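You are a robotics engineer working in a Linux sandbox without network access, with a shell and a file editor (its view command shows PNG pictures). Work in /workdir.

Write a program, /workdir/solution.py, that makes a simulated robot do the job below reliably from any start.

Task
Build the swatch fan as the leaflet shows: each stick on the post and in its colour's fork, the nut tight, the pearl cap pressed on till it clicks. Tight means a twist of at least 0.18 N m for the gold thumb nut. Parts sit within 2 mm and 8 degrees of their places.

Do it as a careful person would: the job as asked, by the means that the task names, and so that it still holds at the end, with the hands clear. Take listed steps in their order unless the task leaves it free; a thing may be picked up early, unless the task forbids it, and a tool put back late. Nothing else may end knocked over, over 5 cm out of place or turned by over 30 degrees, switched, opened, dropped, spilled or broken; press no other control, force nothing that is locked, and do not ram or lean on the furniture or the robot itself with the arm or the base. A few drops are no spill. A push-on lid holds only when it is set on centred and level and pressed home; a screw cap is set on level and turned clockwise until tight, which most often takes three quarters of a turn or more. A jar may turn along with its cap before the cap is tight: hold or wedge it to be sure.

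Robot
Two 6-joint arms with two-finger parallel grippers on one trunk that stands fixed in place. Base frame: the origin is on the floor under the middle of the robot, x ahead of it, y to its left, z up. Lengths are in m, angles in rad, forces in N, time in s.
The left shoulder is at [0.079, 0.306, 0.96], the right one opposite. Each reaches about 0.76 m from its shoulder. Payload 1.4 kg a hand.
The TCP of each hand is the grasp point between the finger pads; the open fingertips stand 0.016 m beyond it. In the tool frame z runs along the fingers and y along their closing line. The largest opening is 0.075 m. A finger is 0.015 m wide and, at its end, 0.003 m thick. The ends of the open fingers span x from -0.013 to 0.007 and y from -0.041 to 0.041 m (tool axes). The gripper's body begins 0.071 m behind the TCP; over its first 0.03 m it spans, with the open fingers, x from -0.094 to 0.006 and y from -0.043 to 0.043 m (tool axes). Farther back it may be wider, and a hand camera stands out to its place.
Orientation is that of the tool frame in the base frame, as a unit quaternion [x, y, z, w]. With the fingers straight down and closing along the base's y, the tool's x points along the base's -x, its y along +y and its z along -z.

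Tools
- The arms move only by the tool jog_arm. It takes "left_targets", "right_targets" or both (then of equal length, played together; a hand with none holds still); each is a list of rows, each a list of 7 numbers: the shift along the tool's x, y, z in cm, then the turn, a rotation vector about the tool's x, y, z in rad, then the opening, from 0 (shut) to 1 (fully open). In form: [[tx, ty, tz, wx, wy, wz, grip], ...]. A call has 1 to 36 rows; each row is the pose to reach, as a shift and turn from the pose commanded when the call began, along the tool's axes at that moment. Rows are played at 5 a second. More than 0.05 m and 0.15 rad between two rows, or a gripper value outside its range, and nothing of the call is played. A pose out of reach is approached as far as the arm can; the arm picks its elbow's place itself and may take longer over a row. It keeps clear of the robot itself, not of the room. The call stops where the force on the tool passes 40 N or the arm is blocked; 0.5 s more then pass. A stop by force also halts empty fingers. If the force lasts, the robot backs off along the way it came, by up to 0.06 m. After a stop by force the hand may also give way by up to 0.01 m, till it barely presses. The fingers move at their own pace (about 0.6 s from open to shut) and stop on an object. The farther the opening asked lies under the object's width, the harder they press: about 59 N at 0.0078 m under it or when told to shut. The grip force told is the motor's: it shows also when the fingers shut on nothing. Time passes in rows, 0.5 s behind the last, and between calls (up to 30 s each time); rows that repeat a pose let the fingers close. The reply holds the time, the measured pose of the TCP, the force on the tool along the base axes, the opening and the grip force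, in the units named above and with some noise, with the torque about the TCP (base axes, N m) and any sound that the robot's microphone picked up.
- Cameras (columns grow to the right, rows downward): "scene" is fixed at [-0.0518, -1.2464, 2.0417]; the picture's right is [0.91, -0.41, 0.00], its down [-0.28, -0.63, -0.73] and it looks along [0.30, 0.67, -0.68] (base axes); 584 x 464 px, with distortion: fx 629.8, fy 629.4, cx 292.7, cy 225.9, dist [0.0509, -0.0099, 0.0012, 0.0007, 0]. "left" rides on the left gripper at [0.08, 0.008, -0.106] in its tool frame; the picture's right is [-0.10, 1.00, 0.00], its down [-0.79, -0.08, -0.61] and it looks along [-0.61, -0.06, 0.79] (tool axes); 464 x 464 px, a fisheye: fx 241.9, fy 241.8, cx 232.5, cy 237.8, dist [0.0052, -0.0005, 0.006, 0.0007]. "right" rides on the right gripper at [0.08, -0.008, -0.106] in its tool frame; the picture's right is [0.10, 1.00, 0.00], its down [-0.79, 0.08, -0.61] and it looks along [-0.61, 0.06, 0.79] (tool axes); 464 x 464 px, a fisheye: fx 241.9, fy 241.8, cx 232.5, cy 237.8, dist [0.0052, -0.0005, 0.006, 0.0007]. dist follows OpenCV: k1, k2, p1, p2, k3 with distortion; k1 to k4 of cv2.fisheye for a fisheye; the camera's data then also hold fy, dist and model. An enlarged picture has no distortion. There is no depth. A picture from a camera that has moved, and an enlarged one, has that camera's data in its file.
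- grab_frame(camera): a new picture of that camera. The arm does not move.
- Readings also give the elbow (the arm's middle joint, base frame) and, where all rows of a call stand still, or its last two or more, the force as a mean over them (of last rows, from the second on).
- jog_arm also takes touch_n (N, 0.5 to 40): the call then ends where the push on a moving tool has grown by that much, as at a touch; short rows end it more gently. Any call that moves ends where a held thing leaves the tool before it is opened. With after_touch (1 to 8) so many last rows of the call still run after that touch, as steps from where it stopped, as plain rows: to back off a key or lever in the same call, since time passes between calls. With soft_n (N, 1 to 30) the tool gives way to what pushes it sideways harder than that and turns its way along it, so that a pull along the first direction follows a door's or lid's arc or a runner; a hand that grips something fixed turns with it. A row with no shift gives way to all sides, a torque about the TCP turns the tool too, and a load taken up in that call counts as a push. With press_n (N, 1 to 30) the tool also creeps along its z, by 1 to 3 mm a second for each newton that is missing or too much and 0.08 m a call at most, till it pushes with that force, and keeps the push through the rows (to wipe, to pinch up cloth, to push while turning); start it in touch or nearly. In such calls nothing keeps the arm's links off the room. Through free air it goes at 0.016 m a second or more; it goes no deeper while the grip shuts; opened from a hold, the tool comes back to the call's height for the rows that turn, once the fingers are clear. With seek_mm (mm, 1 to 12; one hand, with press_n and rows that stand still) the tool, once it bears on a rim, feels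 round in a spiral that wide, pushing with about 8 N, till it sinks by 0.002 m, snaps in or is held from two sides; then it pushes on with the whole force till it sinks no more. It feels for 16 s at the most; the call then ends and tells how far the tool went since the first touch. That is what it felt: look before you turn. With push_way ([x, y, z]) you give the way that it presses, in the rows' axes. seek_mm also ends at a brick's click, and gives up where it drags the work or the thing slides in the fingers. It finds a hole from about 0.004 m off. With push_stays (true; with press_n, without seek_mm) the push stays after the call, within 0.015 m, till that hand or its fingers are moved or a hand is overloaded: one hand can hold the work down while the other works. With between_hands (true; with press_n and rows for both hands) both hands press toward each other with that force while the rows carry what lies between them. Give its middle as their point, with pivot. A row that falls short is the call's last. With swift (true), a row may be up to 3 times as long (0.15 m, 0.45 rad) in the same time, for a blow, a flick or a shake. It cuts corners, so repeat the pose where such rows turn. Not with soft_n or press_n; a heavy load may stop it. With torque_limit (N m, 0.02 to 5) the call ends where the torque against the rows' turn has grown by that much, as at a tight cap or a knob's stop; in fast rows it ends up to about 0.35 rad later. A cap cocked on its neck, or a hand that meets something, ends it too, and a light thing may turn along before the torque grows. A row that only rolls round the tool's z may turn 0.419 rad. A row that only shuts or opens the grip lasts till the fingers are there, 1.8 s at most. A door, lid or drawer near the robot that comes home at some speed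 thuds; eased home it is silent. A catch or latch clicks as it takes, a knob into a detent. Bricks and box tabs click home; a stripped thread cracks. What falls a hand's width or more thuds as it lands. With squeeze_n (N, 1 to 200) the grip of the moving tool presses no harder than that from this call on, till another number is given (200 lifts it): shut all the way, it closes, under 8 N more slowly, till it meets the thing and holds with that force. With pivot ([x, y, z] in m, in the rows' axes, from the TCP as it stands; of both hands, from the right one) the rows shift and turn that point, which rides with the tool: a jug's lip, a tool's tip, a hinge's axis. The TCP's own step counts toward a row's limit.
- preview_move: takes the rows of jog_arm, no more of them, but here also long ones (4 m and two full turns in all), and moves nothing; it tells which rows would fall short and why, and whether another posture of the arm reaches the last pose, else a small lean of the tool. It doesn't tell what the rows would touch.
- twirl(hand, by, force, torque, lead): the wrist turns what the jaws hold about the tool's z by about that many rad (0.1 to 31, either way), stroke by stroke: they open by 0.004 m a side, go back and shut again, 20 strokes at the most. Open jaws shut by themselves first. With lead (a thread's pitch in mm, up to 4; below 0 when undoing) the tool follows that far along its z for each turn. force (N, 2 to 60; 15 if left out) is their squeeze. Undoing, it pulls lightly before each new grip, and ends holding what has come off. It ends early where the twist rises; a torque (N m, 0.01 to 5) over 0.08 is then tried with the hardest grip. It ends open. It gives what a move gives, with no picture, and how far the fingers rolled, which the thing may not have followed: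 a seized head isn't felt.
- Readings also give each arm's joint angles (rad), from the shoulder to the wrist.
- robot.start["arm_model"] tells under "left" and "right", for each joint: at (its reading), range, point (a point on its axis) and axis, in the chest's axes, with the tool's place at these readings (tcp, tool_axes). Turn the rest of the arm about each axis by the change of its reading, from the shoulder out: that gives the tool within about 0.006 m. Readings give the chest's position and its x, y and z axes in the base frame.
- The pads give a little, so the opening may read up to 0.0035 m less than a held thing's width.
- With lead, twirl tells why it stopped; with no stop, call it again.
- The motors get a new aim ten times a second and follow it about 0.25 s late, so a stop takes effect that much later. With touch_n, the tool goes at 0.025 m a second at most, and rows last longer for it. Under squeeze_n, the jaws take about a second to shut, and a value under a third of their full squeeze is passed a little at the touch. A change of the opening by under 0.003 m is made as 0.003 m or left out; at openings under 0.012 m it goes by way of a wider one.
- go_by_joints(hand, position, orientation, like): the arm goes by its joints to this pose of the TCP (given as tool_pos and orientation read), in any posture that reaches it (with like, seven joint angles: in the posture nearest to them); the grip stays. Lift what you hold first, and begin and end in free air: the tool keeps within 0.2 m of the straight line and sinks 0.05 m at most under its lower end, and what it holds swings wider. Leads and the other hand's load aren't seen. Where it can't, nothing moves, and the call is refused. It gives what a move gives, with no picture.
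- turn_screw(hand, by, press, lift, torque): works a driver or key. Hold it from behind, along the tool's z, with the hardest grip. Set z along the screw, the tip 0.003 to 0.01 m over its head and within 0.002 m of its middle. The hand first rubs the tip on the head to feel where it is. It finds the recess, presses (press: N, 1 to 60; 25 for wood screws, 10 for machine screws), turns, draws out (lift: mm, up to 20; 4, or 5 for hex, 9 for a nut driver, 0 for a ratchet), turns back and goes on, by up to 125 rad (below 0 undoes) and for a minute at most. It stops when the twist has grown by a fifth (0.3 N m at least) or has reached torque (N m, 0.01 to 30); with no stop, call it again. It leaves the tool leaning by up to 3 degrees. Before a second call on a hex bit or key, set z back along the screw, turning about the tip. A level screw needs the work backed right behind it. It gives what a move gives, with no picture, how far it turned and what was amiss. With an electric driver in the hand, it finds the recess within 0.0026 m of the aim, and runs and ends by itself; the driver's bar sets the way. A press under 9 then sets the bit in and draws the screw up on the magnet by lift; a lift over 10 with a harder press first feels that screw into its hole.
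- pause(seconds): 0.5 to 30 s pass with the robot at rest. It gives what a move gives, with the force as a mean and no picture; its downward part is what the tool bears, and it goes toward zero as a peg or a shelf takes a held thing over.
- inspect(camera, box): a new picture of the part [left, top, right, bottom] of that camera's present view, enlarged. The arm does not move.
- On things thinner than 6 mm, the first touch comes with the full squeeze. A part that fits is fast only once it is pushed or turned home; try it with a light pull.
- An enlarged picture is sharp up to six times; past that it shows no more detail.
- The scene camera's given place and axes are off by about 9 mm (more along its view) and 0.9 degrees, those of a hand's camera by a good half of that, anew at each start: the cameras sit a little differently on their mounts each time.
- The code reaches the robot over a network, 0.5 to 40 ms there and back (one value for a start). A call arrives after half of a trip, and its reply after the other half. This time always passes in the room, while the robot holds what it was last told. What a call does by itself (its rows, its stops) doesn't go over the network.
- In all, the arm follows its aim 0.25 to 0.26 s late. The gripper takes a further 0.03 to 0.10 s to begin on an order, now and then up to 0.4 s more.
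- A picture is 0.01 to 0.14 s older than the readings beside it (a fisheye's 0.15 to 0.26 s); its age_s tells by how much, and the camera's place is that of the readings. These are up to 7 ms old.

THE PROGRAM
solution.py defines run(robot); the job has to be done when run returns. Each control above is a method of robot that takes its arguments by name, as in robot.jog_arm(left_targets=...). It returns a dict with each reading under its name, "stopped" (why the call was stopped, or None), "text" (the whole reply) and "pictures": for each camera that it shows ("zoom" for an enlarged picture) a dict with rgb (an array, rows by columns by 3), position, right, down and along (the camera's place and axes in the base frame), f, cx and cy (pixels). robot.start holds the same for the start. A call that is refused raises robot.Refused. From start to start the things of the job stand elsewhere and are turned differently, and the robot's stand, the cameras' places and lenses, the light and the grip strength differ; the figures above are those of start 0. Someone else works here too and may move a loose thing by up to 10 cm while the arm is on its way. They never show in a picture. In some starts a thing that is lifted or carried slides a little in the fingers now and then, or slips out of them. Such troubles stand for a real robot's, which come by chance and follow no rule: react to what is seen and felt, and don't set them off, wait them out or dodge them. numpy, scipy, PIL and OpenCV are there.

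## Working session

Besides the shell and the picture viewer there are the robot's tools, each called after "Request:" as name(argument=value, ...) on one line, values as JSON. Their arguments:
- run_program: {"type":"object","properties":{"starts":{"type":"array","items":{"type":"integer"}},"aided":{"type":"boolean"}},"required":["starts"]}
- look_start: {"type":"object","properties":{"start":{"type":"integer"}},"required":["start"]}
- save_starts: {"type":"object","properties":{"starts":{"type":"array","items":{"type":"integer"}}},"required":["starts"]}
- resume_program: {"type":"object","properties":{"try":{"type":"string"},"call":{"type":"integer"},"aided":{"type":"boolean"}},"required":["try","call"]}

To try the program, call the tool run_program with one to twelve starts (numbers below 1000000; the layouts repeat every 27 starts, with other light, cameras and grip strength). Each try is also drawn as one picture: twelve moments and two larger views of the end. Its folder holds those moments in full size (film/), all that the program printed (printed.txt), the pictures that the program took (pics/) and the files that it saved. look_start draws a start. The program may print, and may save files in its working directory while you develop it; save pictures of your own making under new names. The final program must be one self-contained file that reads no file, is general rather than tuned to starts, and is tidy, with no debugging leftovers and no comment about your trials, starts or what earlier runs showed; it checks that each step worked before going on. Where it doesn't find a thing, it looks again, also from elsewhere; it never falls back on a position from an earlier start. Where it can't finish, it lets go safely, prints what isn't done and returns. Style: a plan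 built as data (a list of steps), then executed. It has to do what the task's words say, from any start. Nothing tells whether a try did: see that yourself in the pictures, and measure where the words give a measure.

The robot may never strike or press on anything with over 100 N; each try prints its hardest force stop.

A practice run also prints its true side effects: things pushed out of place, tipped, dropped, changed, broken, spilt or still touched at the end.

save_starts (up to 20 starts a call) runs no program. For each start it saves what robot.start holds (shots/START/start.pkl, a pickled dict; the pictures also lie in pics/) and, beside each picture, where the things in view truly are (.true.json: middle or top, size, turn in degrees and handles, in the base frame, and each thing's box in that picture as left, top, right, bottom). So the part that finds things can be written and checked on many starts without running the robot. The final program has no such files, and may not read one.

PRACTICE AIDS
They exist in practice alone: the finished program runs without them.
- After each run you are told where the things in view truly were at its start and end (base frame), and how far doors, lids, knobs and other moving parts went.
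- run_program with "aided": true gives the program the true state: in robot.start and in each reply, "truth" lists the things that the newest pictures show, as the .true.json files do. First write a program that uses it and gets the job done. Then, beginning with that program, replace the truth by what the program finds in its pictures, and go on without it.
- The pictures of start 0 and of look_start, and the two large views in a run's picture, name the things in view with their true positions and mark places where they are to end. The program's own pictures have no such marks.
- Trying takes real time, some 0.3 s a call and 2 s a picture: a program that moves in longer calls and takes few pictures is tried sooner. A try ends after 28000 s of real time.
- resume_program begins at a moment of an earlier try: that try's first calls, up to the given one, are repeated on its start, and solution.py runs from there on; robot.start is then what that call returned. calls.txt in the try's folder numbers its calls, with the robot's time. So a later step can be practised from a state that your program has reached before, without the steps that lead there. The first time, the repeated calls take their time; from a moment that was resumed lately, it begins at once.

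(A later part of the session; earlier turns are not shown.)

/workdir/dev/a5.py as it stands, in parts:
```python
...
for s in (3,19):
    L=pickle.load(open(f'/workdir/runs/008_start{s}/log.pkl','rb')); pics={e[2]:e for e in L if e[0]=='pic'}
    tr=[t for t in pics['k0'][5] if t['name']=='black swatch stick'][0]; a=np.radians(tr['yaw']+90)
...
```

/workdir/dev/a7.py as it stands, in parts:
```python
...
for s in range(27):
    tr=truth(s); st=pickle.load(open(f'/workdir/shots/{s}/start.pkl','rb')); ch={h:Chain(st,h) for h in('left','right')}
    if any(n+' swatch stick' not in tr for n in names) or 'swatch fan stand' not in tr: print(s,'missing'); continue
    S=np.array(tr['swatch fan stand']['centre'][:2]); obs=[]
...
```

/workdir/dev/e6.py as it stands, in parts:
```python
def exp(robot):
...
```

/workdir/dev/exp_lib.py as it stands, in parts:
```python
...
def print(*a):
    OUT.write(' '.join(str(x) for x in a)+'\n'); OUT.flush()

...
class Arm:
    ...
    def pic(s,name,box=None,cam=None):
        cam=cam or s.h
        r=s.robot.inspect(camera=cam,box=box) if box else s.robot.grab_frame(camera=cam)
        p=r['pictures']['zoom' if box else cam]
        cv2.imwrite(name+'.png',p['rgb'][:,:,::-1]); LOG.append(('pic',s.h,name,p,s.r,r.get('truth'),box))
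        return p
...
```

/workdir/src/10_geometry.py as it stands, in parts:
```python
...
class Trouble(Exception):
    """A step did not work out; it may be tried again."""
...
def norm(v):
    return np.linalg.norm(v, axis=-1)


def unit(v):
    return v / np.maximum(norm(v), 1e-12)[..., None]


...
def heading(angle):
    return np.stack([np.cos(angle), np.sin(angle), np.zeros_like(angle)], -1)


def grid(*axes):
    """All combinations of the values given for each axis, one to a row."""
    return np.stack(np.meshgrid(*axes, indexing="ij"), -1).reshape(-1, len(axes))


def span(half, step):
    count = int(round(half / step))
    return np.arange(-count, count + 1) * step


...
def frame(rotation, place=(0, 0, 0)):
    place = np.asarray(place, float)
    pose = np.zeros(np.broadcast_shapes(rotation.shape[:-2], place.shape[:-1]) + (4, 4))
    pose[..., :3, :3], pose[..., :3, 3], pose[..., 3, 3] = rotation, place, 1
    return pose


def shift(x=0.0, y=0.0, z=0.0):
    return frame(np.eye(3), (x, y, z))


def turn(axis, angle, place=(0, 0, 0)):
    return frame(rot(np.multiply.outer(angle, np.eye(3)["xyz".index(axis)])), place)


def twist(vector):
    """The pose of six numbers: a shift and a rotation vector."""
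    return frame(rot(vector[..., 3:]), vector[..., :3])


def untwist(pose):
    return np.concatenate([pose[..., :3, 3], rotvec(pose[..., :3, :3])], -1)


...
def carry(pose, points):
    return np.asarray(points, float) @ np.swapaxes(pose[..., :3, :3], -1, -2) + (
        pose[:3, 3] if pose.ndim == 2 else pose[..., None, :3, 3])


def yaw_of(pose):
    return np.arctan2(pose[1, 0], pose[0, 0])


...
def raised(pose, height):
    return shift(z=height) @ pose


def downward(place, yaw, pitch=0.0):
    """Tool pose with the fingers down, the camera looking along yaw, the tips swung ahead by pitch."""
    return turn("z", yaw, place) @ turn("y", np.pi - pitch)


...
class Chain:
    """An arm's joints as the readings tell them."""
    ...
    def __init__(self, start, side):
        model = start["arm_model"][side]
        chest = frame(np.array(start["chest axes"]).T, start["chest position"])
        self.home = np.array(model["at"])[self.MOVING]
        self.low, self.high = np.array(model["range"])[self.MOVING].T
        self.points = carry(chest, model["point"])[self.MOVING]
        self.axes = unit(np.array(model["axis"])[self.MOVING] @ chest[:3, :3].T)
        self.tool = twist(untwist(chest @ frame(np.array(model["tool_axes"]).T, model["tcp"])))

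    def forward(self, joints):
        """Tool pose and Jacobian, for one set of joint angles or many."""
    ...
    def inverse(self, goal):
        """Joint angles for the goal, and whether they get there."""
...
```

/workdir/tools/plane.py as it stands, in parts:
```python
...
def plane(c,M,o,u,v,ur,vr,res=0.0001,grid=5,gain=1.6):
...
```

View /workdir/m.png

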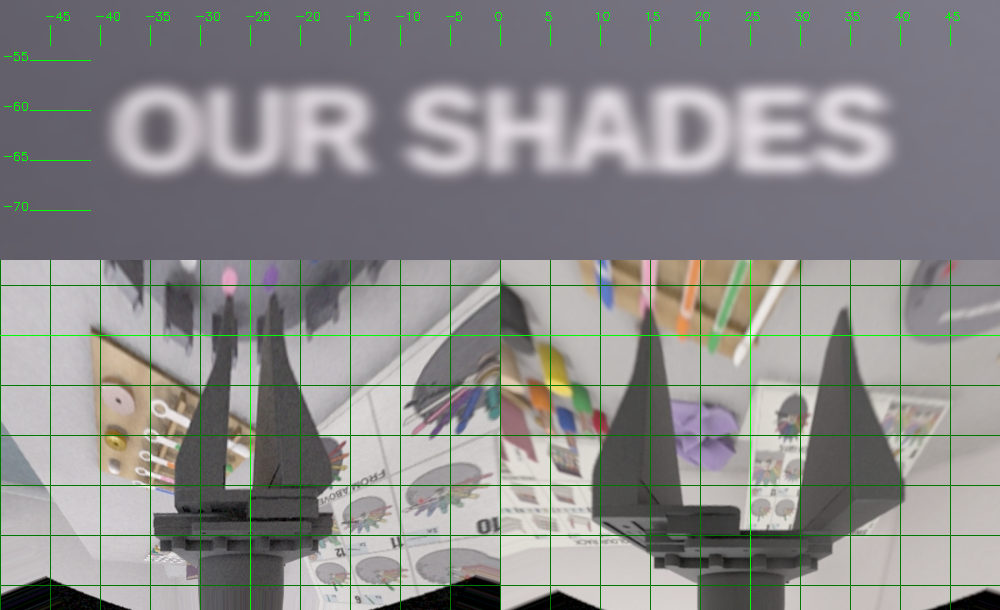

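```bash
cd /workdir/src && cat > 20_arm.py <<'E'


# ---------------------------------------------------------------- arms

FULL_OPENING = 75 * MM
TIP = 16 * MM
TRAVEL = TABLE + 112 * MM
SHAKE = np.array([0.006, 0.013, -0.013, 0.013, 0.013, 0.013])


class Arm:
    """One arm with its hand and camera.  Poses given and taken are true ones.

    errors holds what calibration finds: six joint offsets, the sag of four
    joints per metre of lever, and the twist of the camera on its mount.
    """

    def __init__(self, robot, side):
        self.robot, self.side = robot, side
        self.sign = 1 if side == "left" else -1
        self.chain = Chain(robot.start, side)
        self.errors = np.zeros(16)
        self.bias = np.zeros(6)
        self.opening = FULL_OPENING
        self.take(robot.start)
        self.aim = self.joints
        self.given_mount = inv(self.chain.forward(self.joints)[0]) @ given_pose(robot.start["pictures"][side])
        self.mount = self.given_mount
        self.mount_weight = np.diag(1 / np.repeat([5 * MM, 0.5 * DEG], 3))
        self.gain = np.ones(3)
        self.parked = False

    def take(self, reply):
        self.reply = reply
        place = reply[self.side + "_tool_pos"]
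        angles = np.array(reply[self.side + "_joint angles"])[Chain.MOVING]
        self.joints = self.chain.inverse(frame(self.chain.forward(angles)[0][:3, :3], place))[0]
        self.width = reply[self.side + "_gripper_width"]

    def offsets(self, joints, errors):
        pose, jacobian = self.chain.forward(joints)
        middle = pose[..., :3, :3] @ [-0.04, 0, -0.1]
        lever = jacobian[..., 2, :] + np.cross(np.swapaxes(jacobian[..., 3:, :], -1, -2), middle[..., None, :])[..., 2]
        return errors[:6] + np.r_[0, errors[6:10], 0] * (lever - [0, 0.35, -0.3, 0, 0, 0])

    def tool_at(self, joints, errors=None):
        errors = self.errors if errors is None else errors
        return self.chain.forward(joints + self.offsets(joints, errors))[0]

    def camera_on_tool(self, errors=None):
        return twist((self.errors if errors is None else errors)[10:]) @ self.mount

    @property
    def pose(self):
        return self.tool_at(self.joints)

    @property
    def aimed(self):
        return self.tool_at(self.aim - self.bias)

    def solve(self, goals):
        """Motor angles for the goals, and the room that they leave (negative: out of reach)."""
        joints, found = self.chain.inverse(goals)
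        joints = joints - self.offsets(joints - self.offsets(joints, self.errors), self.errors)
        return joints, np.where(found, self.chain.room(joints), -1.0)

    def room(self, goals):
        return self.solve(goals)[1]

    def play(self, path, opening=None, **options):
        """Plays a path of motor angles.  Returns why it was stopped, or None."""
        self.parked = False
        self.opening = self.opening if opening is None else opening
        grip = float(np.clip(self.opening / FULL_OPENING, 0, 1))
        for first in range(0, len(path), 36):
            part = np.array(path[first:first + 36])
            steps = untwist(inv(self.chain.forward(self.aim)[0]) @ self.chain.forward(part)[0])
            rows = [row + [grip] for row in (steps * np.repeat([100, 1], 3)).tolist()]
            self.take(self.robot.jog_arm(**{self.side + "_targets": rows}, **options))
            self.aim = part[-1]
            if self.reply["stopped"] or "press_n" in options:
                self.aim = self.joints
                if self.reply["stopped"]:
                    return self.reply["stopped"]
        return None

    def follow(self, goals):
        joints, room = self.solve(goals)
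        if room.min() < 0:
            raise Trouble(f"the {self.side} arm does not reach there")
        return list(joints + self.bias)

    def line(self, goal, step=25 * MM, start=None):
        """The path along a straight line."""
        start = self.aimed if start is None else start
        way = gap(start, goal)
        count = int(max(norm(way[:3]) / step, norm(way[3:]) / min(0.12, 12 * step))) + 1
        parts = np.arange(1, count + 1)[:, None] / count * way
        return self.follow(frame(rot(parts[:, 3:]) @ start[:3, :3], start[:3, 3] + parts[:, :3]))

    def arc(self, goal):
        """The path on which all joints move evenly."""
        end = self.follow(goal[None])[0]
        poses = self.chain.forward(np.linspace(self.aim, end, 21))[0]
        steps = gap(poses[:-1], poses[1:])
        count = int(20 * max(norm(steps[:, :3]).max() / 0.04, norm(steps[:, 3:]).max() / 0.135)) + 1
        return list(np.linspace(self.aim, end, count + 1)[1:])

    @staticmethod
    def calmed(path):
        """The path with a dying tremble at its end, which works the joints' friction off."""
        return path + [path[-1] + SHAKE * (1 - k / 8) * (-1) ** k for k in range(8)] + [path[-1]]

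    def go(self, path, opening=None):
        stopped = self.play(path, opening)
        if stopped:
            raise Trouble(f"the {self.side} arm was stopped: {stopped}")

    def move(self, goal, opening=None, step=25 * MM):
        path = self.line(goal, step)
        self.go(path + path[-1:], opening)

    def settle(self, goal, opening=None, step=12 * MM):
        """Moves to the goal precisely."""
        self.go(self.calmed(self.line(goal, step)), opening)
        self.bias = np.clip(self.bias + 0.25 * (self.aim - self.bias - self.joints), -0.03, 0.03)

    def rise(self, height=TRAVEL):
        """Straight up to the height, as far as the arm reaches."""
        start = self.aimed
        for part in (1.0, 0.8, 0.6, 0.4):
            lift = part * (height - start[2, 3])
            if lift > 4 * MM and self.room(raised(start, lift)) > 0.01:
                self.go(self.line(raised(start, lift)))
                return

    def travel(self, goal, opening=None):
        """Up, over everything on the table, and down to the goal."""
        self.rise()
        over = raised(goal, max(TRAVEL - goal[2, 3], 0))
        if self.room(over) < 0.01:
            over = raised(goal, max(TRAVEL - 15 * MM - goal[2, 3], 0))
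        path = self.arc(over)
        if over[2, 3] > goal[2, 3] + MM:
            path += self.line(goal, start=over)
        self.go(path + path[-1:] * 2, opening)

    def park(self):
        if not self.parked:
            self.travel(downward((0.27, 0.42 * self.sign, TABLE + 0.19), 0.3 * self.sign))
            self.parked = True

    def grip(self, opening):
        self.go([self.aim] * 3, opening)

    def look(self, at=None, size=None):
        """A picture; with a place and a size, an enlarged one of that much around it."""
        if at is None:
            return View(self.robot.grab_frame(camera=self.side)["pictures"][self.side], self)
        lens = Lens(self.robot.start["pictures"][self.side])
        point = carry(inv(self.pose @ self.camera_on_tool()), at)
        half = np.clip(lens.focal[0] * size / 2 / norm(point), 39, 150)
        middle = np.clip(lens.project(point), half, lens.size - half)
        box = [int(v) for v in np.r_[middle - half, middle + half]]
        return View(self.robot.inspect(camera=self.side, box=box)["pictures"]["zoom"], self)


Sighting = namedtuple("Sighting", "arm joints seen weight key")


class Calibration:
    """Fits both arms' errors to sightings of things that lie level at a known height."""

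    SPREAD = np.r_[np.full(6, 2.5 * DEG), np.full(4, 0.1)]
    PLAY = np.repeat([0.5 * MM, 0.1 * DEG], 3)

    def __init__(self, arms):
        self.arms, self.sightings, self.places = arms, [], {}

    def add(self, view, fit, key, height):
        """Sightings with the same key show a thing that has not moved in between."""
        spread = inv(fit.information + np.eye(6)) + np.diag(self.PLAY ** 2)
        weight = np.linalg.cholesky(inv(spread)).T
        self.sightings.append(Sighting(view.arm, view.joints, inv(view.camera) @ fit.pose, weight, key))
        self.places.setdefault(key, turn("z", yaw_of(fit.pose), (*fit.pose[:2, 3], height)))

    def misfit(self, arm, sightings, errors):
        joints, seen, weight = (np.array([s[i] for s in sightings]) for i in (1, 2, 3))
        places = np.array([self.places[s.key] for s in sightings])
        off = untwist(inv(places) @ arm.tool_at(joints, errors) @ arm.camera_on_tool(errors) @ seen)
        return np.einsum("nij,nj->ni", weight, off)

    def solve(self, rounds=3):
        keys = {key: 32 + 3 * i for i, key in enumerate(self.places)}
        size = 32 + 3 * len(keys)
        for done in range(rounds):
            normal, slope = np.eye(size), np.zeros(size)
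            for first, arm in zip((0, 16), self.arms):
                own = slice(first, first + 16)
                prior = np.diag(np.r_[1 / self.SPREAD, np.zeros(6)])
                prior[10:, 10:] = arm.mount_weight
                normal[own, own] += prior.T @ prior
                slope[own] += prior.T @ prior @ arm.errors
                mine = [s for s in self.sightings if s.arm is arm]
                if not mine:
                    continue
                misfit = self.misfit(arm, mine, arm.errors)
                rates = np.stack([self.misfit(arm, mine, arm.errors + nudge) - misfit
                                  for nudge in 1e-6 * np.eye(16)], -1) * 1e6
                for sighting, off, rate in zip(mine, misfit, rates):
                    columns = np.r_[first:first + 16, keys[sighting.key]:keys[sighting.key] + 3]
                    rate = np.hstack([rate, -sighting.weight[:, [0, 1, 5]]])
                    trust = 1 / (1 + off @ off / 16) if done else 1.0
                    normal[np.ix_(columns, columns)] += trust * rate.T @ rate
                    slope[columns] += trust * rate.T @ off
            step = -np.linalg.solve(normal, slope)
            for first, arm in zip((0, 16), self.arms):
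                arm.errors = arm.errors + step[first:first + 16]
            for key, first in keys.items():
                self.places[key] = self.places[key] @ turn("z", step[first + 2], (*step[first:first + 2], 0))
E
cat > 30_vision.py <<'E'


# ---------------------------------------------------------------- pictures

GREY = 160.0
Fit = namedtuple("Fit", "pose information support count")


def given_pose(picture):
    axes = np.array([picture["right"], picture["down"], picture["along"]]).T
    return twist(untwist(frame(axes, picture["position"])))


def sample(image, pixels):
    flat = pixels.reshape(-1, 2).astype(np.float32)
    padded = np.vstack([flat, np.zeros((1024 - len(flat) % 1024, 2), np.float32)]).reshape(-1, 1024, 2)
    values = cv2.remap(image, padded, None, cv2.INTER_LINEAR, borderMode=cv2.BORDER_REPLICATE)
    return values.reshape(-1, *image.shape[2:])[:len(flat)].reshape(pixels.shape[:-1] + image.shape[2:])


def blur(image, sigma):
    return cv2.GaussianBlur(image, (0, 0), sigma)


class Lens:
    def __init__(self, picture):
        self.focal = np.array([picture["f"], picture.get("fy", picture["f"])], float)
        self.centre = np.array([picture["cx"], picture["cy"]], float)
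        self.size = np.array(picture["rgb"].shape[1::-1]) - 1.0
        self.fisheye = picture.get("model") == "fisheye"
        self.bend = np.r_[picture["dist"][::-1], 1] if self.fisheye else None

    def project(self, points):
        """Pixels of points in the camera's frame."""
        if self.fisheye:
            radius = norm(points[..., :2]) + 1e-12
            angle = np.arctan2(radius, points[..., 2])
            scale = angle * np.polyval(self.bend, angle ** 2) / radius
        else:
            scale = 1 / np.maximum(points[..., 2], 1e-4)
        return points[..., :2] * scale[..., None] * self.focal + self.centre

    def shows(self, points):
        pixels = self.project(points)
        return ((pixels > 3) & (pixels < self.size - 3)).all(-1) & (points[..., 2] > 0.5 * norm(points))


class View:
    """A picture from a hand's camera, balanced so that the table is a plain grey."""

    def __init__(self, picture, arm):
        self.arm, self.lens, self.width = arm, Lens(picture), arm.width
        self.raw = picture["rgb"].astype(np.float32)
        plain = given_pose(picture)
        if self.lens.fisheye:
            self.joints = arm.chain.inverse(plain @ inv(arm.given_mount))[0]
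            self.aside = np.eye(4)
        else:
            self.joints = arm.joints
            ahead = arm.chain.forward(arm.joints)[0] @ arm.given_mount
            self.aside = inv(ahead) @ plain
        self.calibrated = None

    def update(self):
        if self.calibrated is not self.arm.errors:
            self.calibrated = self.arm.errors
            self.tool_pose = self.arm.tool_at(self.joints)

    @property
    def tool(self):
        self.update()
        return self.tool_pose

    @property
    def camera(self):
        return self.tool @ self.arm.camera_on_tool() @ self.aside

    @property
    def eye(self):
        return self.camera[:3, 3]

    @property
    def image(self):
        return self.raw * self.arm.gain.astype(np.float32)

    def pixels(self, points):
        return self.lens.project(carry(inv(self.camera), points))

    def sees(self, points):
        """Which points are in the picture and not behind the gripper."""
        to_tool = inv(self.tool)
        local, eye = carry(to_tool, points), carry(to_tool, self.eye)
        part = (eye[0] - 7 * MM) / np.maximum(eye[0] - local[..., 0], 1e-6)
        y, z = np.moveaxis((eye + (local - eye) * part[..., None])[..., 1:], -1, 0)
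        outer = self.width / 2 + np.interp(z, np.array([-50, -12, 15]) * MM, np.array([27, 9, 4.5]) * MM)
        hidden = (z < -58 * MM) & (np.abs(y) < outer + 10 * MM)
        for side in (-1, 1):
            inner = side * eye[1] + (self.width / 2 - side * eye[1]) * (1 - 4.7 * (TIP - z))
            inner = np.minimum(inner, self.width / 2) - 1.2 * MM
            hidden |= (z < TIP + 1.5 * MM) & (side * y > inner) & (side * y < outer)
        return self.lens.shows(carry(inv(self.camera), points)) & ~(hidden & (part < 1))

    def plan_view(self, area, height):
        """The picture laid onto a level plane, and where it shows that plane."""
        points = area.points(height)
        return sample(blur(self.image, 0.5), self.pixels(points)), self.sees(points)

    def balance(self):
        """Sets this camera's gain from the bare table in the picture."""
        points = grid(np.arange(TABLE_FRONT + 0.02, 0.6, 0.005), self.eye[1] + span(0.25, 0.005), [TABLE])
        colours = sample(blur(self.raw, 1.5), self.pixels(points[self.sees(points)])) + 1
        tint = colours / colours.mean(1, keepdims=True)
        plain = colours[norm(tint - np.median(tint, 0)) < np.percentile(norm(tint - np.median(tint, 0)), 50)]
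        bright = plain.mean(1)
        self.arm.gain = GREY / plain[(bright >= np.percentile(bright, 50)) & (bright <= np.percentile(bright, 85))].mean(0)


class Area:
    """A rectangle of the table, cut into square cells."""

    def __init__(self, xs, ys, cell):
        self.xs, self.ys, self.cell = np.arange(*xs, cell), np.arange(*ys, cell), cell

    def points(self, height):
        return grid(self.xs, self.ys, [height]).reshape(len(self.xs), len(self.ys), 3)

    def kernel_points(self, radius):
        steps = span(radius, self.cell)
        return np.meshgrid(steps, steps, indexing="ij")

    def peaks(self, score, count, apart):
        """The best places of a score map, with their cells."""
        score, found = score.copy(), []
        for _ in range(count):
            i, j = np.unravel_index(score.argmax(), score.shape)
            found.append((np.array([self.xs[i], self.ys[j]]), (i, j)))
            score[np.hypot(self.xs[:, None] - self.xs[i], self.ys - self.ys[j]) < apart] = -np.inf
        return found


def correlate(image, kernel):
    return cv2.filter2D(image.astype(np.float32), -1, kernel.astype(np.float32), borderType=cv2.BORDER_CONSTANT)


# A model is a function of the eye's place in the thing's own frame.  It gives
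# the edges to be seen from there, a row for each sample: its point, the way out
# of the thing, the way along the edge, the colour inside less the colour outside
# (zero: unknown), and a weight.

def edges(points, outward, along, contrast, weight=1.0):
    points = np.asarray(points, float)
    parts = [np.broadcast_to(np.asarray(part, float), points.shape) for part in (outward, along, contrast)]
    return np.hstack([points, *parts, np.broadcast_to(np.reshape(weight, (-1, 1)), (len(points), 1))])


def circle(middle, radius, count, contrast, weight=1.0):
    angles = (np.arange(count) + 0.5) * 2 * np.pi / count
    return edges(middle + radius * heading(angles), heading(angles), heading(angles + np.pi / 2), contrast, weight)


def straight(start, end, count, outward, contrast, weight=1.0):
    """A straight edge; its ends are given in mm."""
    points = np.linspace(start, end, count) * MM
    return edges(points, outward, unit(np.subtract(end, start)), contrast, weight)


def placed(pose, model_edges):
    moved = model_edges.copy()
    moved[:, :3] = carry(pose, model_edges[:, :3])
    moved[:, 3:9] = (model_edges[:, 3:9].reshape(-1, 3) @ pose[:3, :3].T).reshape(-1, 6)
    return moved


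def behind(points, eye, pose, xs, half_width):
    """Which points a flat rectangle, lying in the pose's xy plane, hides from the eye."""
    local, eye = carry(inv(pose), points), carry(inv(pose), eye)
    under = local[:, 2] * np.sign(eye[2]) < -0.6 * MM
    hit = eye + (local - eye) * (eye[2] / np.where(under, eye[2] - local[:, 2], 1))[:, None]
    return under & (hit[:, 0] > xs[0]) & (hit[:, 0] < xs[1]) & (np.abs(hit[:, 1]) < half_width)


def visible_edges(view, model, pose, masked=True):
    found = model(carry(inv(pose), view.eye))
    return found[view.sees(carry(pose, found[:, :3]))] if masked else found


def search(view, model, pose, offsets, depth, masked=True, most=90):
    """The pose, of those offset from the given one, whose edges have most of their contrast, and that share."""
    found = visible_edges(view, model, pose, masked)
    if len(found) < 8:
        return pose, 0.0
    found = found[np.linspace(0, len(found) - 1, min(most, len(found))).astype(int)]
    size = depth * view.lens.focal[0] / norm(view.eye - pose[:3, 3])
    image = blur(view.image, max(0.4 * size, 0.5))
    poses = pose @ twist(offsets)
    seen = inv(view.camera) @ poses
    inside, outside = (sample(image, view.lens.project(carry(seen, found[:, :3] + side * depth * found[:, 3:6])))
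                       for side in (-1, 1))
    contrast, step = found[:, 9:12], inside - outside
    along = (step * unit(contrast)).sum(-1)
    stray = norm(step - along[..., None] * unit(contrast))
    share = np.clip((along - 0.5 * stray) / (0.5 * norm(contrast) + 1e-6), -0.3, 1)
    share = np.where(norm(contrast) > 0, share, np.minimum(norm(step) / 30, 1))
    scores = share @ found[:, 12] / found[:, 12].sum()
    return poses[scores.argmax()], scores.max()


def trace(image, lens, seen, found, reach):
    """For each edge sample: the edge's pixel in the picture, its normal, and how clear it is."""
    points = carry(seen, found[:, :3])
    pixels = lens.project(points)
    outward, along = (lens.project(points + 1e-4 * found[:, i:i + 3] @ seen[:3, :3].T) - pixels for i in (3, 6))
    along = unit(along)
    normal = along[:, ::-1] * [1, -1]
    normal *= np.where((normal * outward).sum(1) < 0, -1, 1)[:, None]
    steps = span(reach + 2, 0.5)
    lines = pixels[:, None] + steps[:, None] * normal[:, None]
    profile = sum(sample(image, lines + side * along[:, None]) for side in (-0.8, 0, 0.8)) / 3
    slope = -2 * ndimage.gaussian_filter1d(profile, 1.2, axis=1, order=1, mode="nearest")
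    contrast = found[:, 9:12]
    slope = np.where(norm(contrast)[:, None] > 0, (slope * unit(contrast)[:, None]).sum(-1), norm(slope))
    peak = (slope[:, 1:-1] >= slope[:, :-2]) & (slope[:, 1:-1] > slope[:, 2:])
    merit = np.where(peak, np.minimum(slope[:, 1:-1], 40), 0) * np.exp(-(steps[1:-1] / reach) ** 2 / 2)
    rows, best = np.arange(len(found)), merit.argmax(1) + 1
    before, top, after = (slope[rows, best + i] for i in (-1, 0, 1))
    distance = steps[best] + np.clip(0.25 * (before - after) / np.minimum(before - 2 * top + after, -1e-6), -0.5, 0.5)
    clear = np.clip((top - 2.5) / 12, 0, 1) * (merit.max(1) > 0)
    return pixels + distance[:, None] * normal, normal, clear


def refine(views, model, pose, spread, reach=3 * MM, expected=None, masked=True):
    """Fits a model to the edges in the views.  spread tells how far it may be from the expected pose."""
    expected = pose if expected is None else expected
    prior = np.diag(1 / np.asarray(spread) ** 2)
    images, cameras = [view.image for view in views], [inv(view.camera) for view in views]
    information, support, count = np.zeros((6, 6)), 0.0, 0
    for shrink in (1.0, 0.7, 0.45, 0.3, 0.2, 0.2):
        traces = []
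        for view, image, to_camera in zip(views, images, cameras):
            found = visible_edges(view, model, pose, masked)
            scale = view.lens.focal[0] / norm(view.eye - pose[:3, 3])
            pixels = max(shrink * reach * scale, 1.3, 0.4 * MM * scale)
            if len(found) > 3:
                traces.append((view.lens, to_camera, found, pixels, max(0.35, 0.15 * MM * scale),
                               *trace(image, view.lens, to_camera @ pose, found, pixels)))
        if not traces:
            return Fit(pose, np.zeros((6, 6)), 0.0, 0)
        for _ in range(3):
            information, slope, good, total, count = np.zeros((6, 6)), np.zeros(6), 0.0, 0.0, 0
            nudged = pose @ twist(np.vstack([np.zeros(6), 1e-6 * np.eye(6)]))
            for lens, to_camera, found, pixels, noise, target, normal, clear in traces:
                off = ((lens.project(carry(to_camera @ nudged, found[:, :3])) - target) * normal).sum(-1)
                rate, off = (off[1:] - off[0]).T * 1e6, off[0]
                weight = clear * found[:, 12] / (1 + (off / (0.45 * pixels)) ** 2) ** 2 / (2 * noise) ** 2
                information += rate.T @ (rate * weight[:, None])
                slope += rate.T @ (weight * off)
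                near = (clear > 0.1) & (np.abs(off) < 2.2 * noise)
                good, total, count = good + found[near, 12].sum(), total + found[:, 12].sum(), count + near.sum()
            step = np.linalg.solve(information + prior, slope + prior @ untwist(inv(expected) @ pose))
            pose, support = pose @ twist(-step), good / total
    return Fit(pose, information, support, count)


def spread(xy, z, tilt, yaw):
    """Allowed errors of a pose, from mm and degrees."""
    return np.r_[np.array([xy, xy, z]) * MM, np.array([tilt, tilt, yaw]) * DEG]


def nudges(xy, z=(0,), yaw=(0,)):
    """Offsets for a search, from mm and degrees."""
    return grid(xy, xy, z, [0], [0], yaw) * np.repeat([MM, DEG], 3)
E
cat > 40_models.py <<'E'


# ---------------------------------------------------------------- the kit

NAMES = ["red", "orange", "yellow", "green", "teal", "blue", "purple", "pink", "white", "black"]
COLOURS = np.array([[175, 30, 45], [222, 108, 40], [212, 182, 35], [55, 147, 65], [40, 142, 135],
                    [45, 82, 175], [105, 46, 150], [213, 112, 153], [212, 212, 212], [30, 30, 33]], float)
WHITE = np.full(3, 205.0)
PLATE = np.array([92.0, 92.0, 102.0])
BRIGHTER = np.array([50.0, 55.0, 65.0])

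STAND_RADIUS = 102 * MM
PLATE_TOP = 10 * MM
COLLAR_TOP = 22 * MM
SLEEVE_TOP = 45 * MM
PIN_TOP = 76 * MM
PRONG = 5 * MM
FORKS = (189 - 22 * np.arange(10)) * DEG
STICK_THICK = 2 * MM
STICK_WIDE = 11 * MM
STICK_ENDS = (-10 * MM, 124 * MM)
ON_RAILS = TABLE + 22 * MM
BOARD_TOP = TABLE + 8 * MM


def seat(number):
    """A stick's place on the stand.  Its frame is on its top, amid the ring, with x toward the nail."""
    return turn("z", FORKS[number], (0, 0, COLLAR_TOP + STICK_THICK * (number + 1)))


def finger_model(width):
    """The outline of both fingers' ends, in the tool's frame."""
    dark, pad, parts = np.full(3, -70.0), width / 2 / MM, []
    for side in (-1, 1):
        parts.append(straight((7, side * (pad + 3.1), 14), (7, side * (pad + 6.2), -6), 14, (0, side, 0), dark))
        parts.append(straight((7, side * (pad + 1.3), 15.9), (7, side * (pad + 2.2), 15.9), 4, (0, 0, 1), dark, 2))
    return lambda eye: np.vstack(parts)


def stick_edges(number, eye):
    ring = circle((0, 0, 0), 10 * MM, 32, BRIGHTER)
    parts = [ring[ring[:, 3] < 0.7], circle((0, 0, 0), 6 * MM, 20, -BRIGHTER)]
    parts[1][:, 3:6] *= -1
    parts[1][:, 9:12] *= -1
    plain = NAMES[number] == "white"
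    for side in (-1, 1):
        end = 92 if plain else 27
        parts.append(straight((12, side * 5.5, 0), (end, side * 5.5, 0), (end - 7) // 3, (0, side, 0), BRIGHTER))
    outline = np.vstack(parts)
    sight = unit(eye - outline[:, :3])
    wall = (sight * outline[:, 3:6]).sum(1)
    outline[wall > 0, 2] -= STICK_THICK * 0.6
    outline[:, 12] *= np.where(wall > 0.25, 0.3, 1)
    if plain:
        return outline
    paint = COLOURS[number] - WHITE
    stripe = [straight((33, side * 4.5, 0), (91, side * 4.5, 0), 16, (0, side, 0), paint, 0.6) for side in (-1, 1)]
    stripe += [straight((x, -2.5, 0), (x, 2.5, 0), 5, (way, 0, 0), paint) for x, way in ((30, -1), (94, 1))]
    return np.vstack([outline, *stripe])


def behind_stick(points, eye, pose):
    return behind(points, eye, pose, STICK_ENDS, 7.5 * MM) | behind(points, eye, pose, (-11 * MM, 11 * MM), 11 * MM)


def stick_model(number):
    return lambda eye: stick_edges(number, eye)


def stick_blobs(number):
    """A stick as a coarse search sees it: a bar with a ring."""
    ring = circle((0, 0, 0), 10.5 * MM, 16, BRIGHTER)
    parts = [ring[ring[:, 3] < 0.7], circle((0, 0, 0), 5.5 * MM, 8, -BRIGHTER)]
    paint = BRIGHTER if NAMES[number] == "white" else COLOURS[number] - 0.7 * GREY
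    for side in (-1, 1):
        parts.append(straight((13, side * 5.5, 0), (26, side * 5.5, 0), 3, (0, side, 0), BRIGHTER))
        parts.append(straight((36, side * 5, 0), (88, side * 5, 0), 8, (0, side, 0), paint))
    if NAMES[number] != "white":
        parts.append(straight((30, -2, 0), (30, 2, 0), 4, (-1, 0, 0), COLOURS[number] - WHITE))
    return lambda eye: np.vstack(parts)


def plate_edges():
    """The dots and the lettering."""
    top, ink = PLATE_TOP / MM, WHITE - PLATE
    parts = [circle(72 * MM * heading(angle) + (0, 0, PLATE_TOP), 5 * MM, 14, colour - PLATE)
             for angle, colour in zip(FORKS, COLOURS)]
    for x, way in ((-38.8, -1), (-36.9, 1), (-32.2, -1), (-27.2, 1), (-23.7, -1), (17.6, 1), (21.5, -1)):
        parts.append(straight((x, -61, top), (x, -63, top), 3, (way, 0, 0), ink))
    for x in (-34.5, -6, 19, 28, 35.5):
        for y, way in ((-57.7, 1), (-66.3, -1)):
            parts.append(straight((x - 1, y, top), (x + 1, y, top), 2, (0, way, 0), ink))
    return np.vstack(parts)


def stand_model(laid, held=None, coarse=False):
    """The stand with so many sticks on it; held is the pose, on the stand, of a stick that hides some of it."""
    rim = circle((0, 0, PLATE_TOP - 1.5 * MM), STAND_RADIUS + 0.2 * MM, 100, PLATE - GREY, 0.6)
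    bare = np.vstack([plate_edges()[:140] if coarse else plate_edges(), rim])
    covers = [seat(number) for number in range(laid)] + ([] if held is None else [held])

    def model(eye):
        parts = [bare]
        for number in range(laid):
            part = placed(seat(number), stick_blobs(number)(eye) if coarse
                          else stick_edges(number, carry(inv(seat(number)), eye)))
            part[:, 12] *= 0.5 if coarse else 0.05
            parts.append(part[norm(part[:, :2]) > 28 * MM])
        found = np.vstack(parts)
        hidden = ((eye - found[:, :3])[:, :2] * found[:, 3:5]).sum(1) > 20 * MM
        hidden &= norm(found[:, :2]) > STAND_RADIUS - MM
        for pose in covers:
            hidden |= behind_stick(found[:, :3], eye, pose)
        for number in range(10):
            for drop in (-2 * MM, 5 * MM, 11 * MM):
                hidden |= (found[:, 2] < COLLAR_TOP) & behind(
                    found[:, :3], eye, raised(seat(number), -drop), (85 * MM, 98 * MM), 11 * MM)
        return found[~hidden]

    return model


def likeness(image, colour):
    """How much each pixel has this colour, whatever the shade that it lies in."""
    seen, wanted = np.log(image + 12), np.log(np.asarray(colour) + 12)
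    tint, wanted_tint = seen - seen.mean(-1, keepdims=True), wanted - wanted.mean()
    light = seen.mean(-1) - wanted.mean()
    strength = norm(wanted_tint)
    if strength < 0.15:
        lit = np.clip((light + 0.22) / 0.15, 0, 1) if wanted.mean() > 5 else np.clip((0.6 - light) / 0.3, 0, 1)
        return lit * np.exp(-(norm(tint) / 0.25) ** 2)
    along = tint @ wanted_tint / strength ** 2
    across = norm(tint - along[..., None] * wanted_tint)
    return np.clip((along - 0.5) / 0.25, 0, 1) * np.exp(-(across / (0.08 + 0.17 * strength)) ** 2 - (light / 0.7) ** 2)


WORK_X, WORK_Y = (0.26, 0.76), (-0.62, 0.62)


def stand_guesses(view):
    """Places in the picture that hold a dark disc of the stand's size."""
    area = Area(WORK_X, WORK_Y, 5 * MM)
    image, shown = view.plan_view(area, TABLE + PLATE_TOP)
    light = np.log(image.mean(-1) / GREY + 0.02)
    dark = np.exp(-((light + 0.55) / 0.35) ** 2) * np.exp(-(image.std(-1) / image.mean(-1).clip(1) / 0.15) ** 2)
    radius = np.hypot(*area.kernel_points(0.13))
    disc, around = radius < 0.095, (radius > 0.108) & (radius < 0.13)
    score = sum(sign * correlate(dark * shown, part) / np.maximum(correlate(shown, part), 0.6 * part.sum())
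                for sign, part in ((1, disc), (-1, around)))
    return [place for place, cell in area.peaks(score, 3, 0.08) if score[cell] > 0.12]


def stick_guesses(view, number, count=2):
    """Poses in the picture that look like this stick, best first, with their scores."""
    area = Area(WORK_X, (max(view.eye[1] - 0.33, WORK_Y[0]), min(view.eye[1] + 0.33, WORK_Y[1])), 2.5 * MM)
    image, shown = view.plan_view(area, ON_RAILS - 5 * MM)
    paint, white = likeness(image, COLOURS[number]) * shown, likeness(image, WHITE) * shown
    xs, ys = area.kernel_points(0.075)
    angles, scores = np.arange(0, 360, 6) * DEG, []
    for angle in angles:
        along = xs * np.cos(angle) + ys * np.sin(angle) + 57 * MM
        across = np.abs(ys * np.cos(angle) - xs * np.sin(angle))
        ring = np.hypot(along, across)
        stripe, flank = ((along > 0.033) & (along < 0.12) & (across >= a) & (across < b)
                         for a, b in ((0, 0.004), (0.01, 0.016)))
        neck = ((ring > 0.0065) & (ring < 0.0095)) | ((along > 0.007) & (along < 0.027) & (across < 0.004))
        beside = (ring < 0.004) | ((along > -0.016) & (along < 0.027) & (ring > 0.013) & (across < 0.016)
                                   & ((across > 0.009) | (along < 0)))
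        painted = correlate(paint, stripe / stripe.sum() - flank / flank.sum())
        ringed = correlate(white, neck / neck.sum() - beside / beside.sum())
        scores.append(painted * (0.5 + np.clip(ringed, -0.2, 0.5)))
    scores = np.array(scores)
    return [(turn("z", angles[scores[:, i, j].argmax()], (*place, ON_RAILS - 5 * MM)) @ shift(-57 * MM),
             scores[:, i, j].max()) for place, (i, j) in area.peaks(scores.max(0), count, 0.025)]
E
cd ../dev && cat > lib.py <<'E'
import glob,pickle,json,sys,time,os
for f in sorted(glob.glob('/workdir/src/[1-8]*.py')): exec(compile(open(f).read(),f,'exec'))
np.set_printoptions(precision=3,suppress=True,linewidth=200)
class Fake:
    def __init__(s,start): s.start=start
def overlay(view,model,pose,scale=2,masked=True,im=None,col=(0,255,0)):
    if im is None: im=cv2.resize(np.clip(view.image,0,255).astype(np.uint8),None,fx=scale,fy=scale,interpolation=cv2.INTER_CUBIC)
    E=visible_edges(view,model,pose,masked)
    for p in view.pixels(carry(pose,E[:,:3])): cv2.circle(im,tuple(np.round(((p+.5)*scale-.5)*8).astype(int)),6,col,-1,cv2.LINE_AA,3)
    return im
def show(ims,cols=3,name='/workdir/m.png'):
    h=max(i.shape[0] for i in ims); w=max(i.shape[1] for i in ims); ims=[np.pad(i,((0,h-i.shape[0]),(0,w-i.shape[1]),(0,0))) for i in ims]
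    while len(ims)%cols: ims.append(0*ims[0])
    cv2.imwrite(name,np.vstack([np.hstack(ims[i:i+cols]) for i in range(0,len(ims),cols)])[:,:,::-1])
def label(im,t): cv2.putText(im,str(t),(3,14),0,.5,(255,255,0),1,cv2.LINE_AA); return im
E
cat > t1.py <<'E'
from lib import *
ims=[]
for s in (3,5,10,19):
    st=pickle.load(open(f'/workdir/shots/{s}/start.pkl','rb')); arms={h:Arm(Fake(st),h) for h in('left','right')}
    L=pickle.load(open(f'/workdir/runs/008_start{s}/log.pkl','rb')); pics={e[2]:e for e in L if e[0]=='pic'}
    for nm in('sL','sR'):
        e=pics[nm]; A=arms[e[1]]; A.take(e[4]); v=View(e[3],A); v.balance(); tr={t['name']:t for t in e[5]}
        v0=View(st['pictures'][A.side],A)
        fm=finger_model(v.width); P,sc=search(v,fm,v.tool,grid(span(12,1.5),span(12,1.5),span(12,1.5),[0],[0],[0])*MM,1.2*MM,False)
        f=refine([v],fm,P,spread(5,5,.5,.5),2*MM,v.tool,False); print(s,nm,'gain',A.gain,'fing %.2f %.2f'%(sc,f.support),untwist(inv(v.tool)@f.pose)*[1e3,1e3,1e3,57,57,57])
        im=overlay(v,fm,f.pose,1.5,False,col=(255,0,0)); A.mount=inv(inv(v.tool)@f.pose)@A.mount
        t=time.time()
        for g in stand_guesses(v):
            P=turn('z',0,(*g,TABLE)); m=stand_model(0,coarse=True)
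            P,sc=search(v,m,P,nudges(span(12,4),span(15,15),np.arange(0,360,4)),3*MM)
            P,sc=search(v,m,P,nudges(span(6,2),span(20,5),span(4,2)),2.5*MM)
            f=refine([v],stand_model(0),P,spread(20,20,4,10),4*MM); T_=tr.get('swatch fan stand',{})
            print('   stand',g,'%.2f %.2f %d'%(sc,f.support,f.count),f.pose[:3,3],round(yaw_of(f.pose)/DEG),T_.get('centre'),T_.get('yaw'),'%.1fs'%(time.time()-t))
            if f.support>.4: overlay(v,stand_model(0),f.pose,1.5,im=im)
        o=[]
        for k in range(10):
            gs=stick_guesses(v,k); T_=tr.get(NAMES[k]+' swatch stick'); P=gs[0][0]
            o.append('%s %.2f/%.2f %s'%(NAMES[k],gs[0][1],gs[1][1],'-' if not T_ else int(1e3*norm(carry(P,[.057,0,0])[:2]-T_['centre'][:2]))))
            if gs[0][1]>.2: overlay(v,stick_blobs(k),P,1.5,im=im,col=(0,255,255))
        print('   ',' | '.join(o),'%.1fs'%(time.time()-t)); ims.append(im[60:420])
show(ims,2)
E
time python3 t1.py
```

```text
3 sL gain [1.183 1.21  1.184] fing 0.77 0.93 [ 2.501 -5.263 -1.206 -0.258 -0.089  0.406]
   stand [0.515 0.095] 0.73 0.98 153 [0.521 0.091 0.739] 105 [0.523, 0.097, 0.778] 108.0 0.7s
   stand [0.49  0.475] 0.16 0.17 38 [0.496 0.461 0.748] -56 [0.523, 0.097, 0.778] 108.0 1.2s
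   stand [0.52 0.55] 0.00 0.11 20 [0.509 0.54  0.724] -94 [0.523, 0.097, 0.778] 108.0 1.7s
    red 0.56/0.29 14 | orange 0.07/0.06 615 | yellow 0.33/0.31 29 | green 0.01/0.01 299 | teal 0.65/0.33 11 | blue 0.01/0.01 427 | purple 0.27/0.26 32 | pink 0.04/0.03 573 | white 0.55/0.44 280 | black 0.58/0.45 18 5.1s
3 sR gain [0.961 0.991 1.006] fing 1.00 1.00 [ 1.112 -1.788 -6.43  -0.077 -0.203  0.193]
   stand [0.49  0.055] 0.21 0.82 146 [0.509 0.091 0.721] 110 [0.523, 0.097, 0.778] 108.0 0.5s
   stand [ 0.285 -0.06 ] 0.31 0.11 10 [ 0.275 -0.08   0.762] 51 [0.523, 0.097, 0.778] 108.0 0.9s
   stand [ 0.29 -0.14] 0.00 0.04 4 [ 0.275 -0.157  0.702] 137 [0.523, 0.097, 0.778] 108.0 1.3s
    red 0.00/0.00 546 | orange 0.57/0.28 7 | yellow 0.23/0.23 859 | green 0.36/0.18 11 | teal 0.00/0.00 581 | blue 0.50/0.25 3 | purple 0.29/0.29 963 | pink 0.51/0.27 7 | white 0.88/0.63 13 | black 0.26/0.25 394 4.7s
5 sL gain [1.296 1.442 1.499] fing 0.90 1.00 [ 2.516 -2.684 -5.162 -0.043 -0.226  0.213]
   stand [0.56 0.03] 0.45 0.91 133 [0.566 0.024 0.741] -80 [0.557, 0.024, 0.778] -81.0 0.4s
   stand [0.475 0.455] 0.01 0.11 25 [0.468 0.44  0.752] -96 [0.557, 0.024, 0.778] -81.0 0.9s
   stand [0.47  0.545] 0.00 0.14 15 [0.475 0.551 0.751] 157 [0.557, 0.024, 0.778] -81.0 1.4s
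    red 0.61/0.31 7 | orange 0.08/0.04 585 | yellow 0.71/0.35 8 | green 0.00/0.00 423 | teal 0.61/0.30 12 | blue 0.01/0.00 543 | purple 0.66/0.34 4 | pink 0.04/0.03 544 | white 0.30/0.28 334 | black 0.62/0.39 8 4.9s
5 sR gain [0.922 0.968 1.008] fing 0.74 0.98 [ 5.562  0.614  4.042 -0.016 -0.041 -0.133]
   stand [0.57 0.52] -0.01 0.09 8 [0.555 0.513 0.739] 168 [0.557, 0.024, 0.778] -81.0 0.5s
   stand [0.66  0.595] 0.00 0.05 15 [0.674 0.604 0.744] -5 [0.557, 0.024, 0.778] -81.0 1.0s
   stand [ 0.45 -0.09] 0.05 0.07 14 [ 0.468 -0.09   0.736] -53 [0.557, 0.024, 0.778] -81.0 1.4s
    red 0.00/0.00 769 | orange 0.38/0.22 6 | yellow 0.24/0.23 790 | green 0.52/0.25 6 | teal 0.00/0.00 540 | blue 0.45/0.23 14 | purple 0.27/0.27 876 | pink 0.65/0.34 10 | white 0.85/0.65 14 | black 0.29/0.29 338 5.9s
10 sL gain [1.665 1.743 1.813] fing 0.71 0.89 [ 8.509  0.507 -5.326  0.089 -0.035 -0.156]
   stand [0.47  0.145] 0.85 0.95 212 [0.473 0.14  0.744] -10 [0.474, 0.132, 0.778] -12.0 0.6s
   stand [0.535 0.59 ] 0.07 0.16 17 [0.516 0.572 0.734] -139 [0.474, 0.132, 0.778] -12.0 1.0s
   stand [0.73  0.465] 0.03 0.04 5 [0.72  0.472 0.743] -79 [0.474, 0.132, 0.778] -12.0 1.5s
    red 0.37/0.26 14 | orange 0.10/0.10 610 | yellow 0.23/0.23 40 | green 0.02/0.02 311 | teal 0.63/0.32 10 | blue 0.03/0.02 407 | purple 0.09/0.08 47 | pink 0.05/0.05 396 | white 0.55/0.51 310 | black 0.35/0.35 16 6.0s
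10 sR gain [1.145 1.19  1.224] fing 1.00 1.00 [-2.224  2.781  6.747 -0.257 -0.182  0.445]
   stand [0.445 0.1  ] 0.15 0.74 162 [0.459 0.13  0.736] -13 [0.474, 0.132, 0.778] -12.0 0.6s
   stand [0.65  0.595] 0.03 0.06 17 [0.657 0.591 0.737] -34 [0.474, 0.132, 0.778] -12.0 1.2s
   stand [ 0.28 -0.12] 0.11 0.16 18 [ 0.275 -0.106  0.749] -18 [0.474, 0.132, 0.778] -12.0 1.7s
    red 0.18/0.18 767 | orange 0.27/0.26 1 | yellow 0.19/0.19 834 | green 0.20/0.20 3 | teal 0.00/0.00 554 | blue 0.57/0.29 2 | purple 0.23/0.21 960 | pink 0.47/0.38 2 | white 0.14/0.13 221 | black 0.19/0.19 808 5.4s
19 sL gain [1.051 1.129 1.18 ] fing 0.95 1.00 [ 6.38  -2.288 -0.866  0.165 -0.137 -0.151]
   stand [0.51  0.075] 0.76 0.95 163 [0.51  0.072 0.745] 70 [0.506, 0.077, 0.778] 71.0 0.5s
   stand [0.515 0.54 ] 0.04 0.07 12 [0.507 0.529 0.72 ] -134 [0.506, 0.077, 0.778] 71.0 1.0s
   stand [0.725 0.255] 0.31 0.41 55 [0.71  0.266 0.741] 2 [0.506, 0.077, 0.778] 71.0 1.4s
    red 0.59/0.29 13 | orange 0.09/0.09 639 | yellow 0.27/0.26 56 | green 0.00/0.00 303 | teal 0.67/0.34 14 | blue 0.01/0.00 596 | purple 0.12/0.11 55 | pink 0.03/0.02 599 | white 0.36/0.28 374 | black 0.48/0.41 381 4.8s
19 sR gain [1.15  1.193 1.212] fing 1.00 1.00 [-3.035 -0.227  3.325 -0.025 -0.167  0.064]
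   stand [0.65 0.59] 0.04 0.16 27 [0.629 0.588 0.73 ] -91 [0.506, 0.077, 0.778] 71.0 0.5s
   stand [0.555 0.085] 0.44 0.89 175 [0.53  0.078 0.748] 67 [0.506, 0.077, 0.778] 71.0 1.0s
   stand [0.575 0.56 ] -0.01 0.24 22 [0.58  0.574 0.742] -150 [0.506, 0.077, 0.778] 71.0 1.4s
    red 0.07/0.07 809 | orange 0.71/0.38 4 | yellow 0.20/0.20 881 | green 0.59/0.32 9 | teal 0.00/0.00 599 | blue 0.64/0.33 2 | purple 0.25/0.25 968 | pink 0.74/0.39 5 | white 0.27/0.27 78 | black 0.27/0.26 565 5.5s
real	0m44.210s
user	0m45.536s
sys	0m1.440s
```

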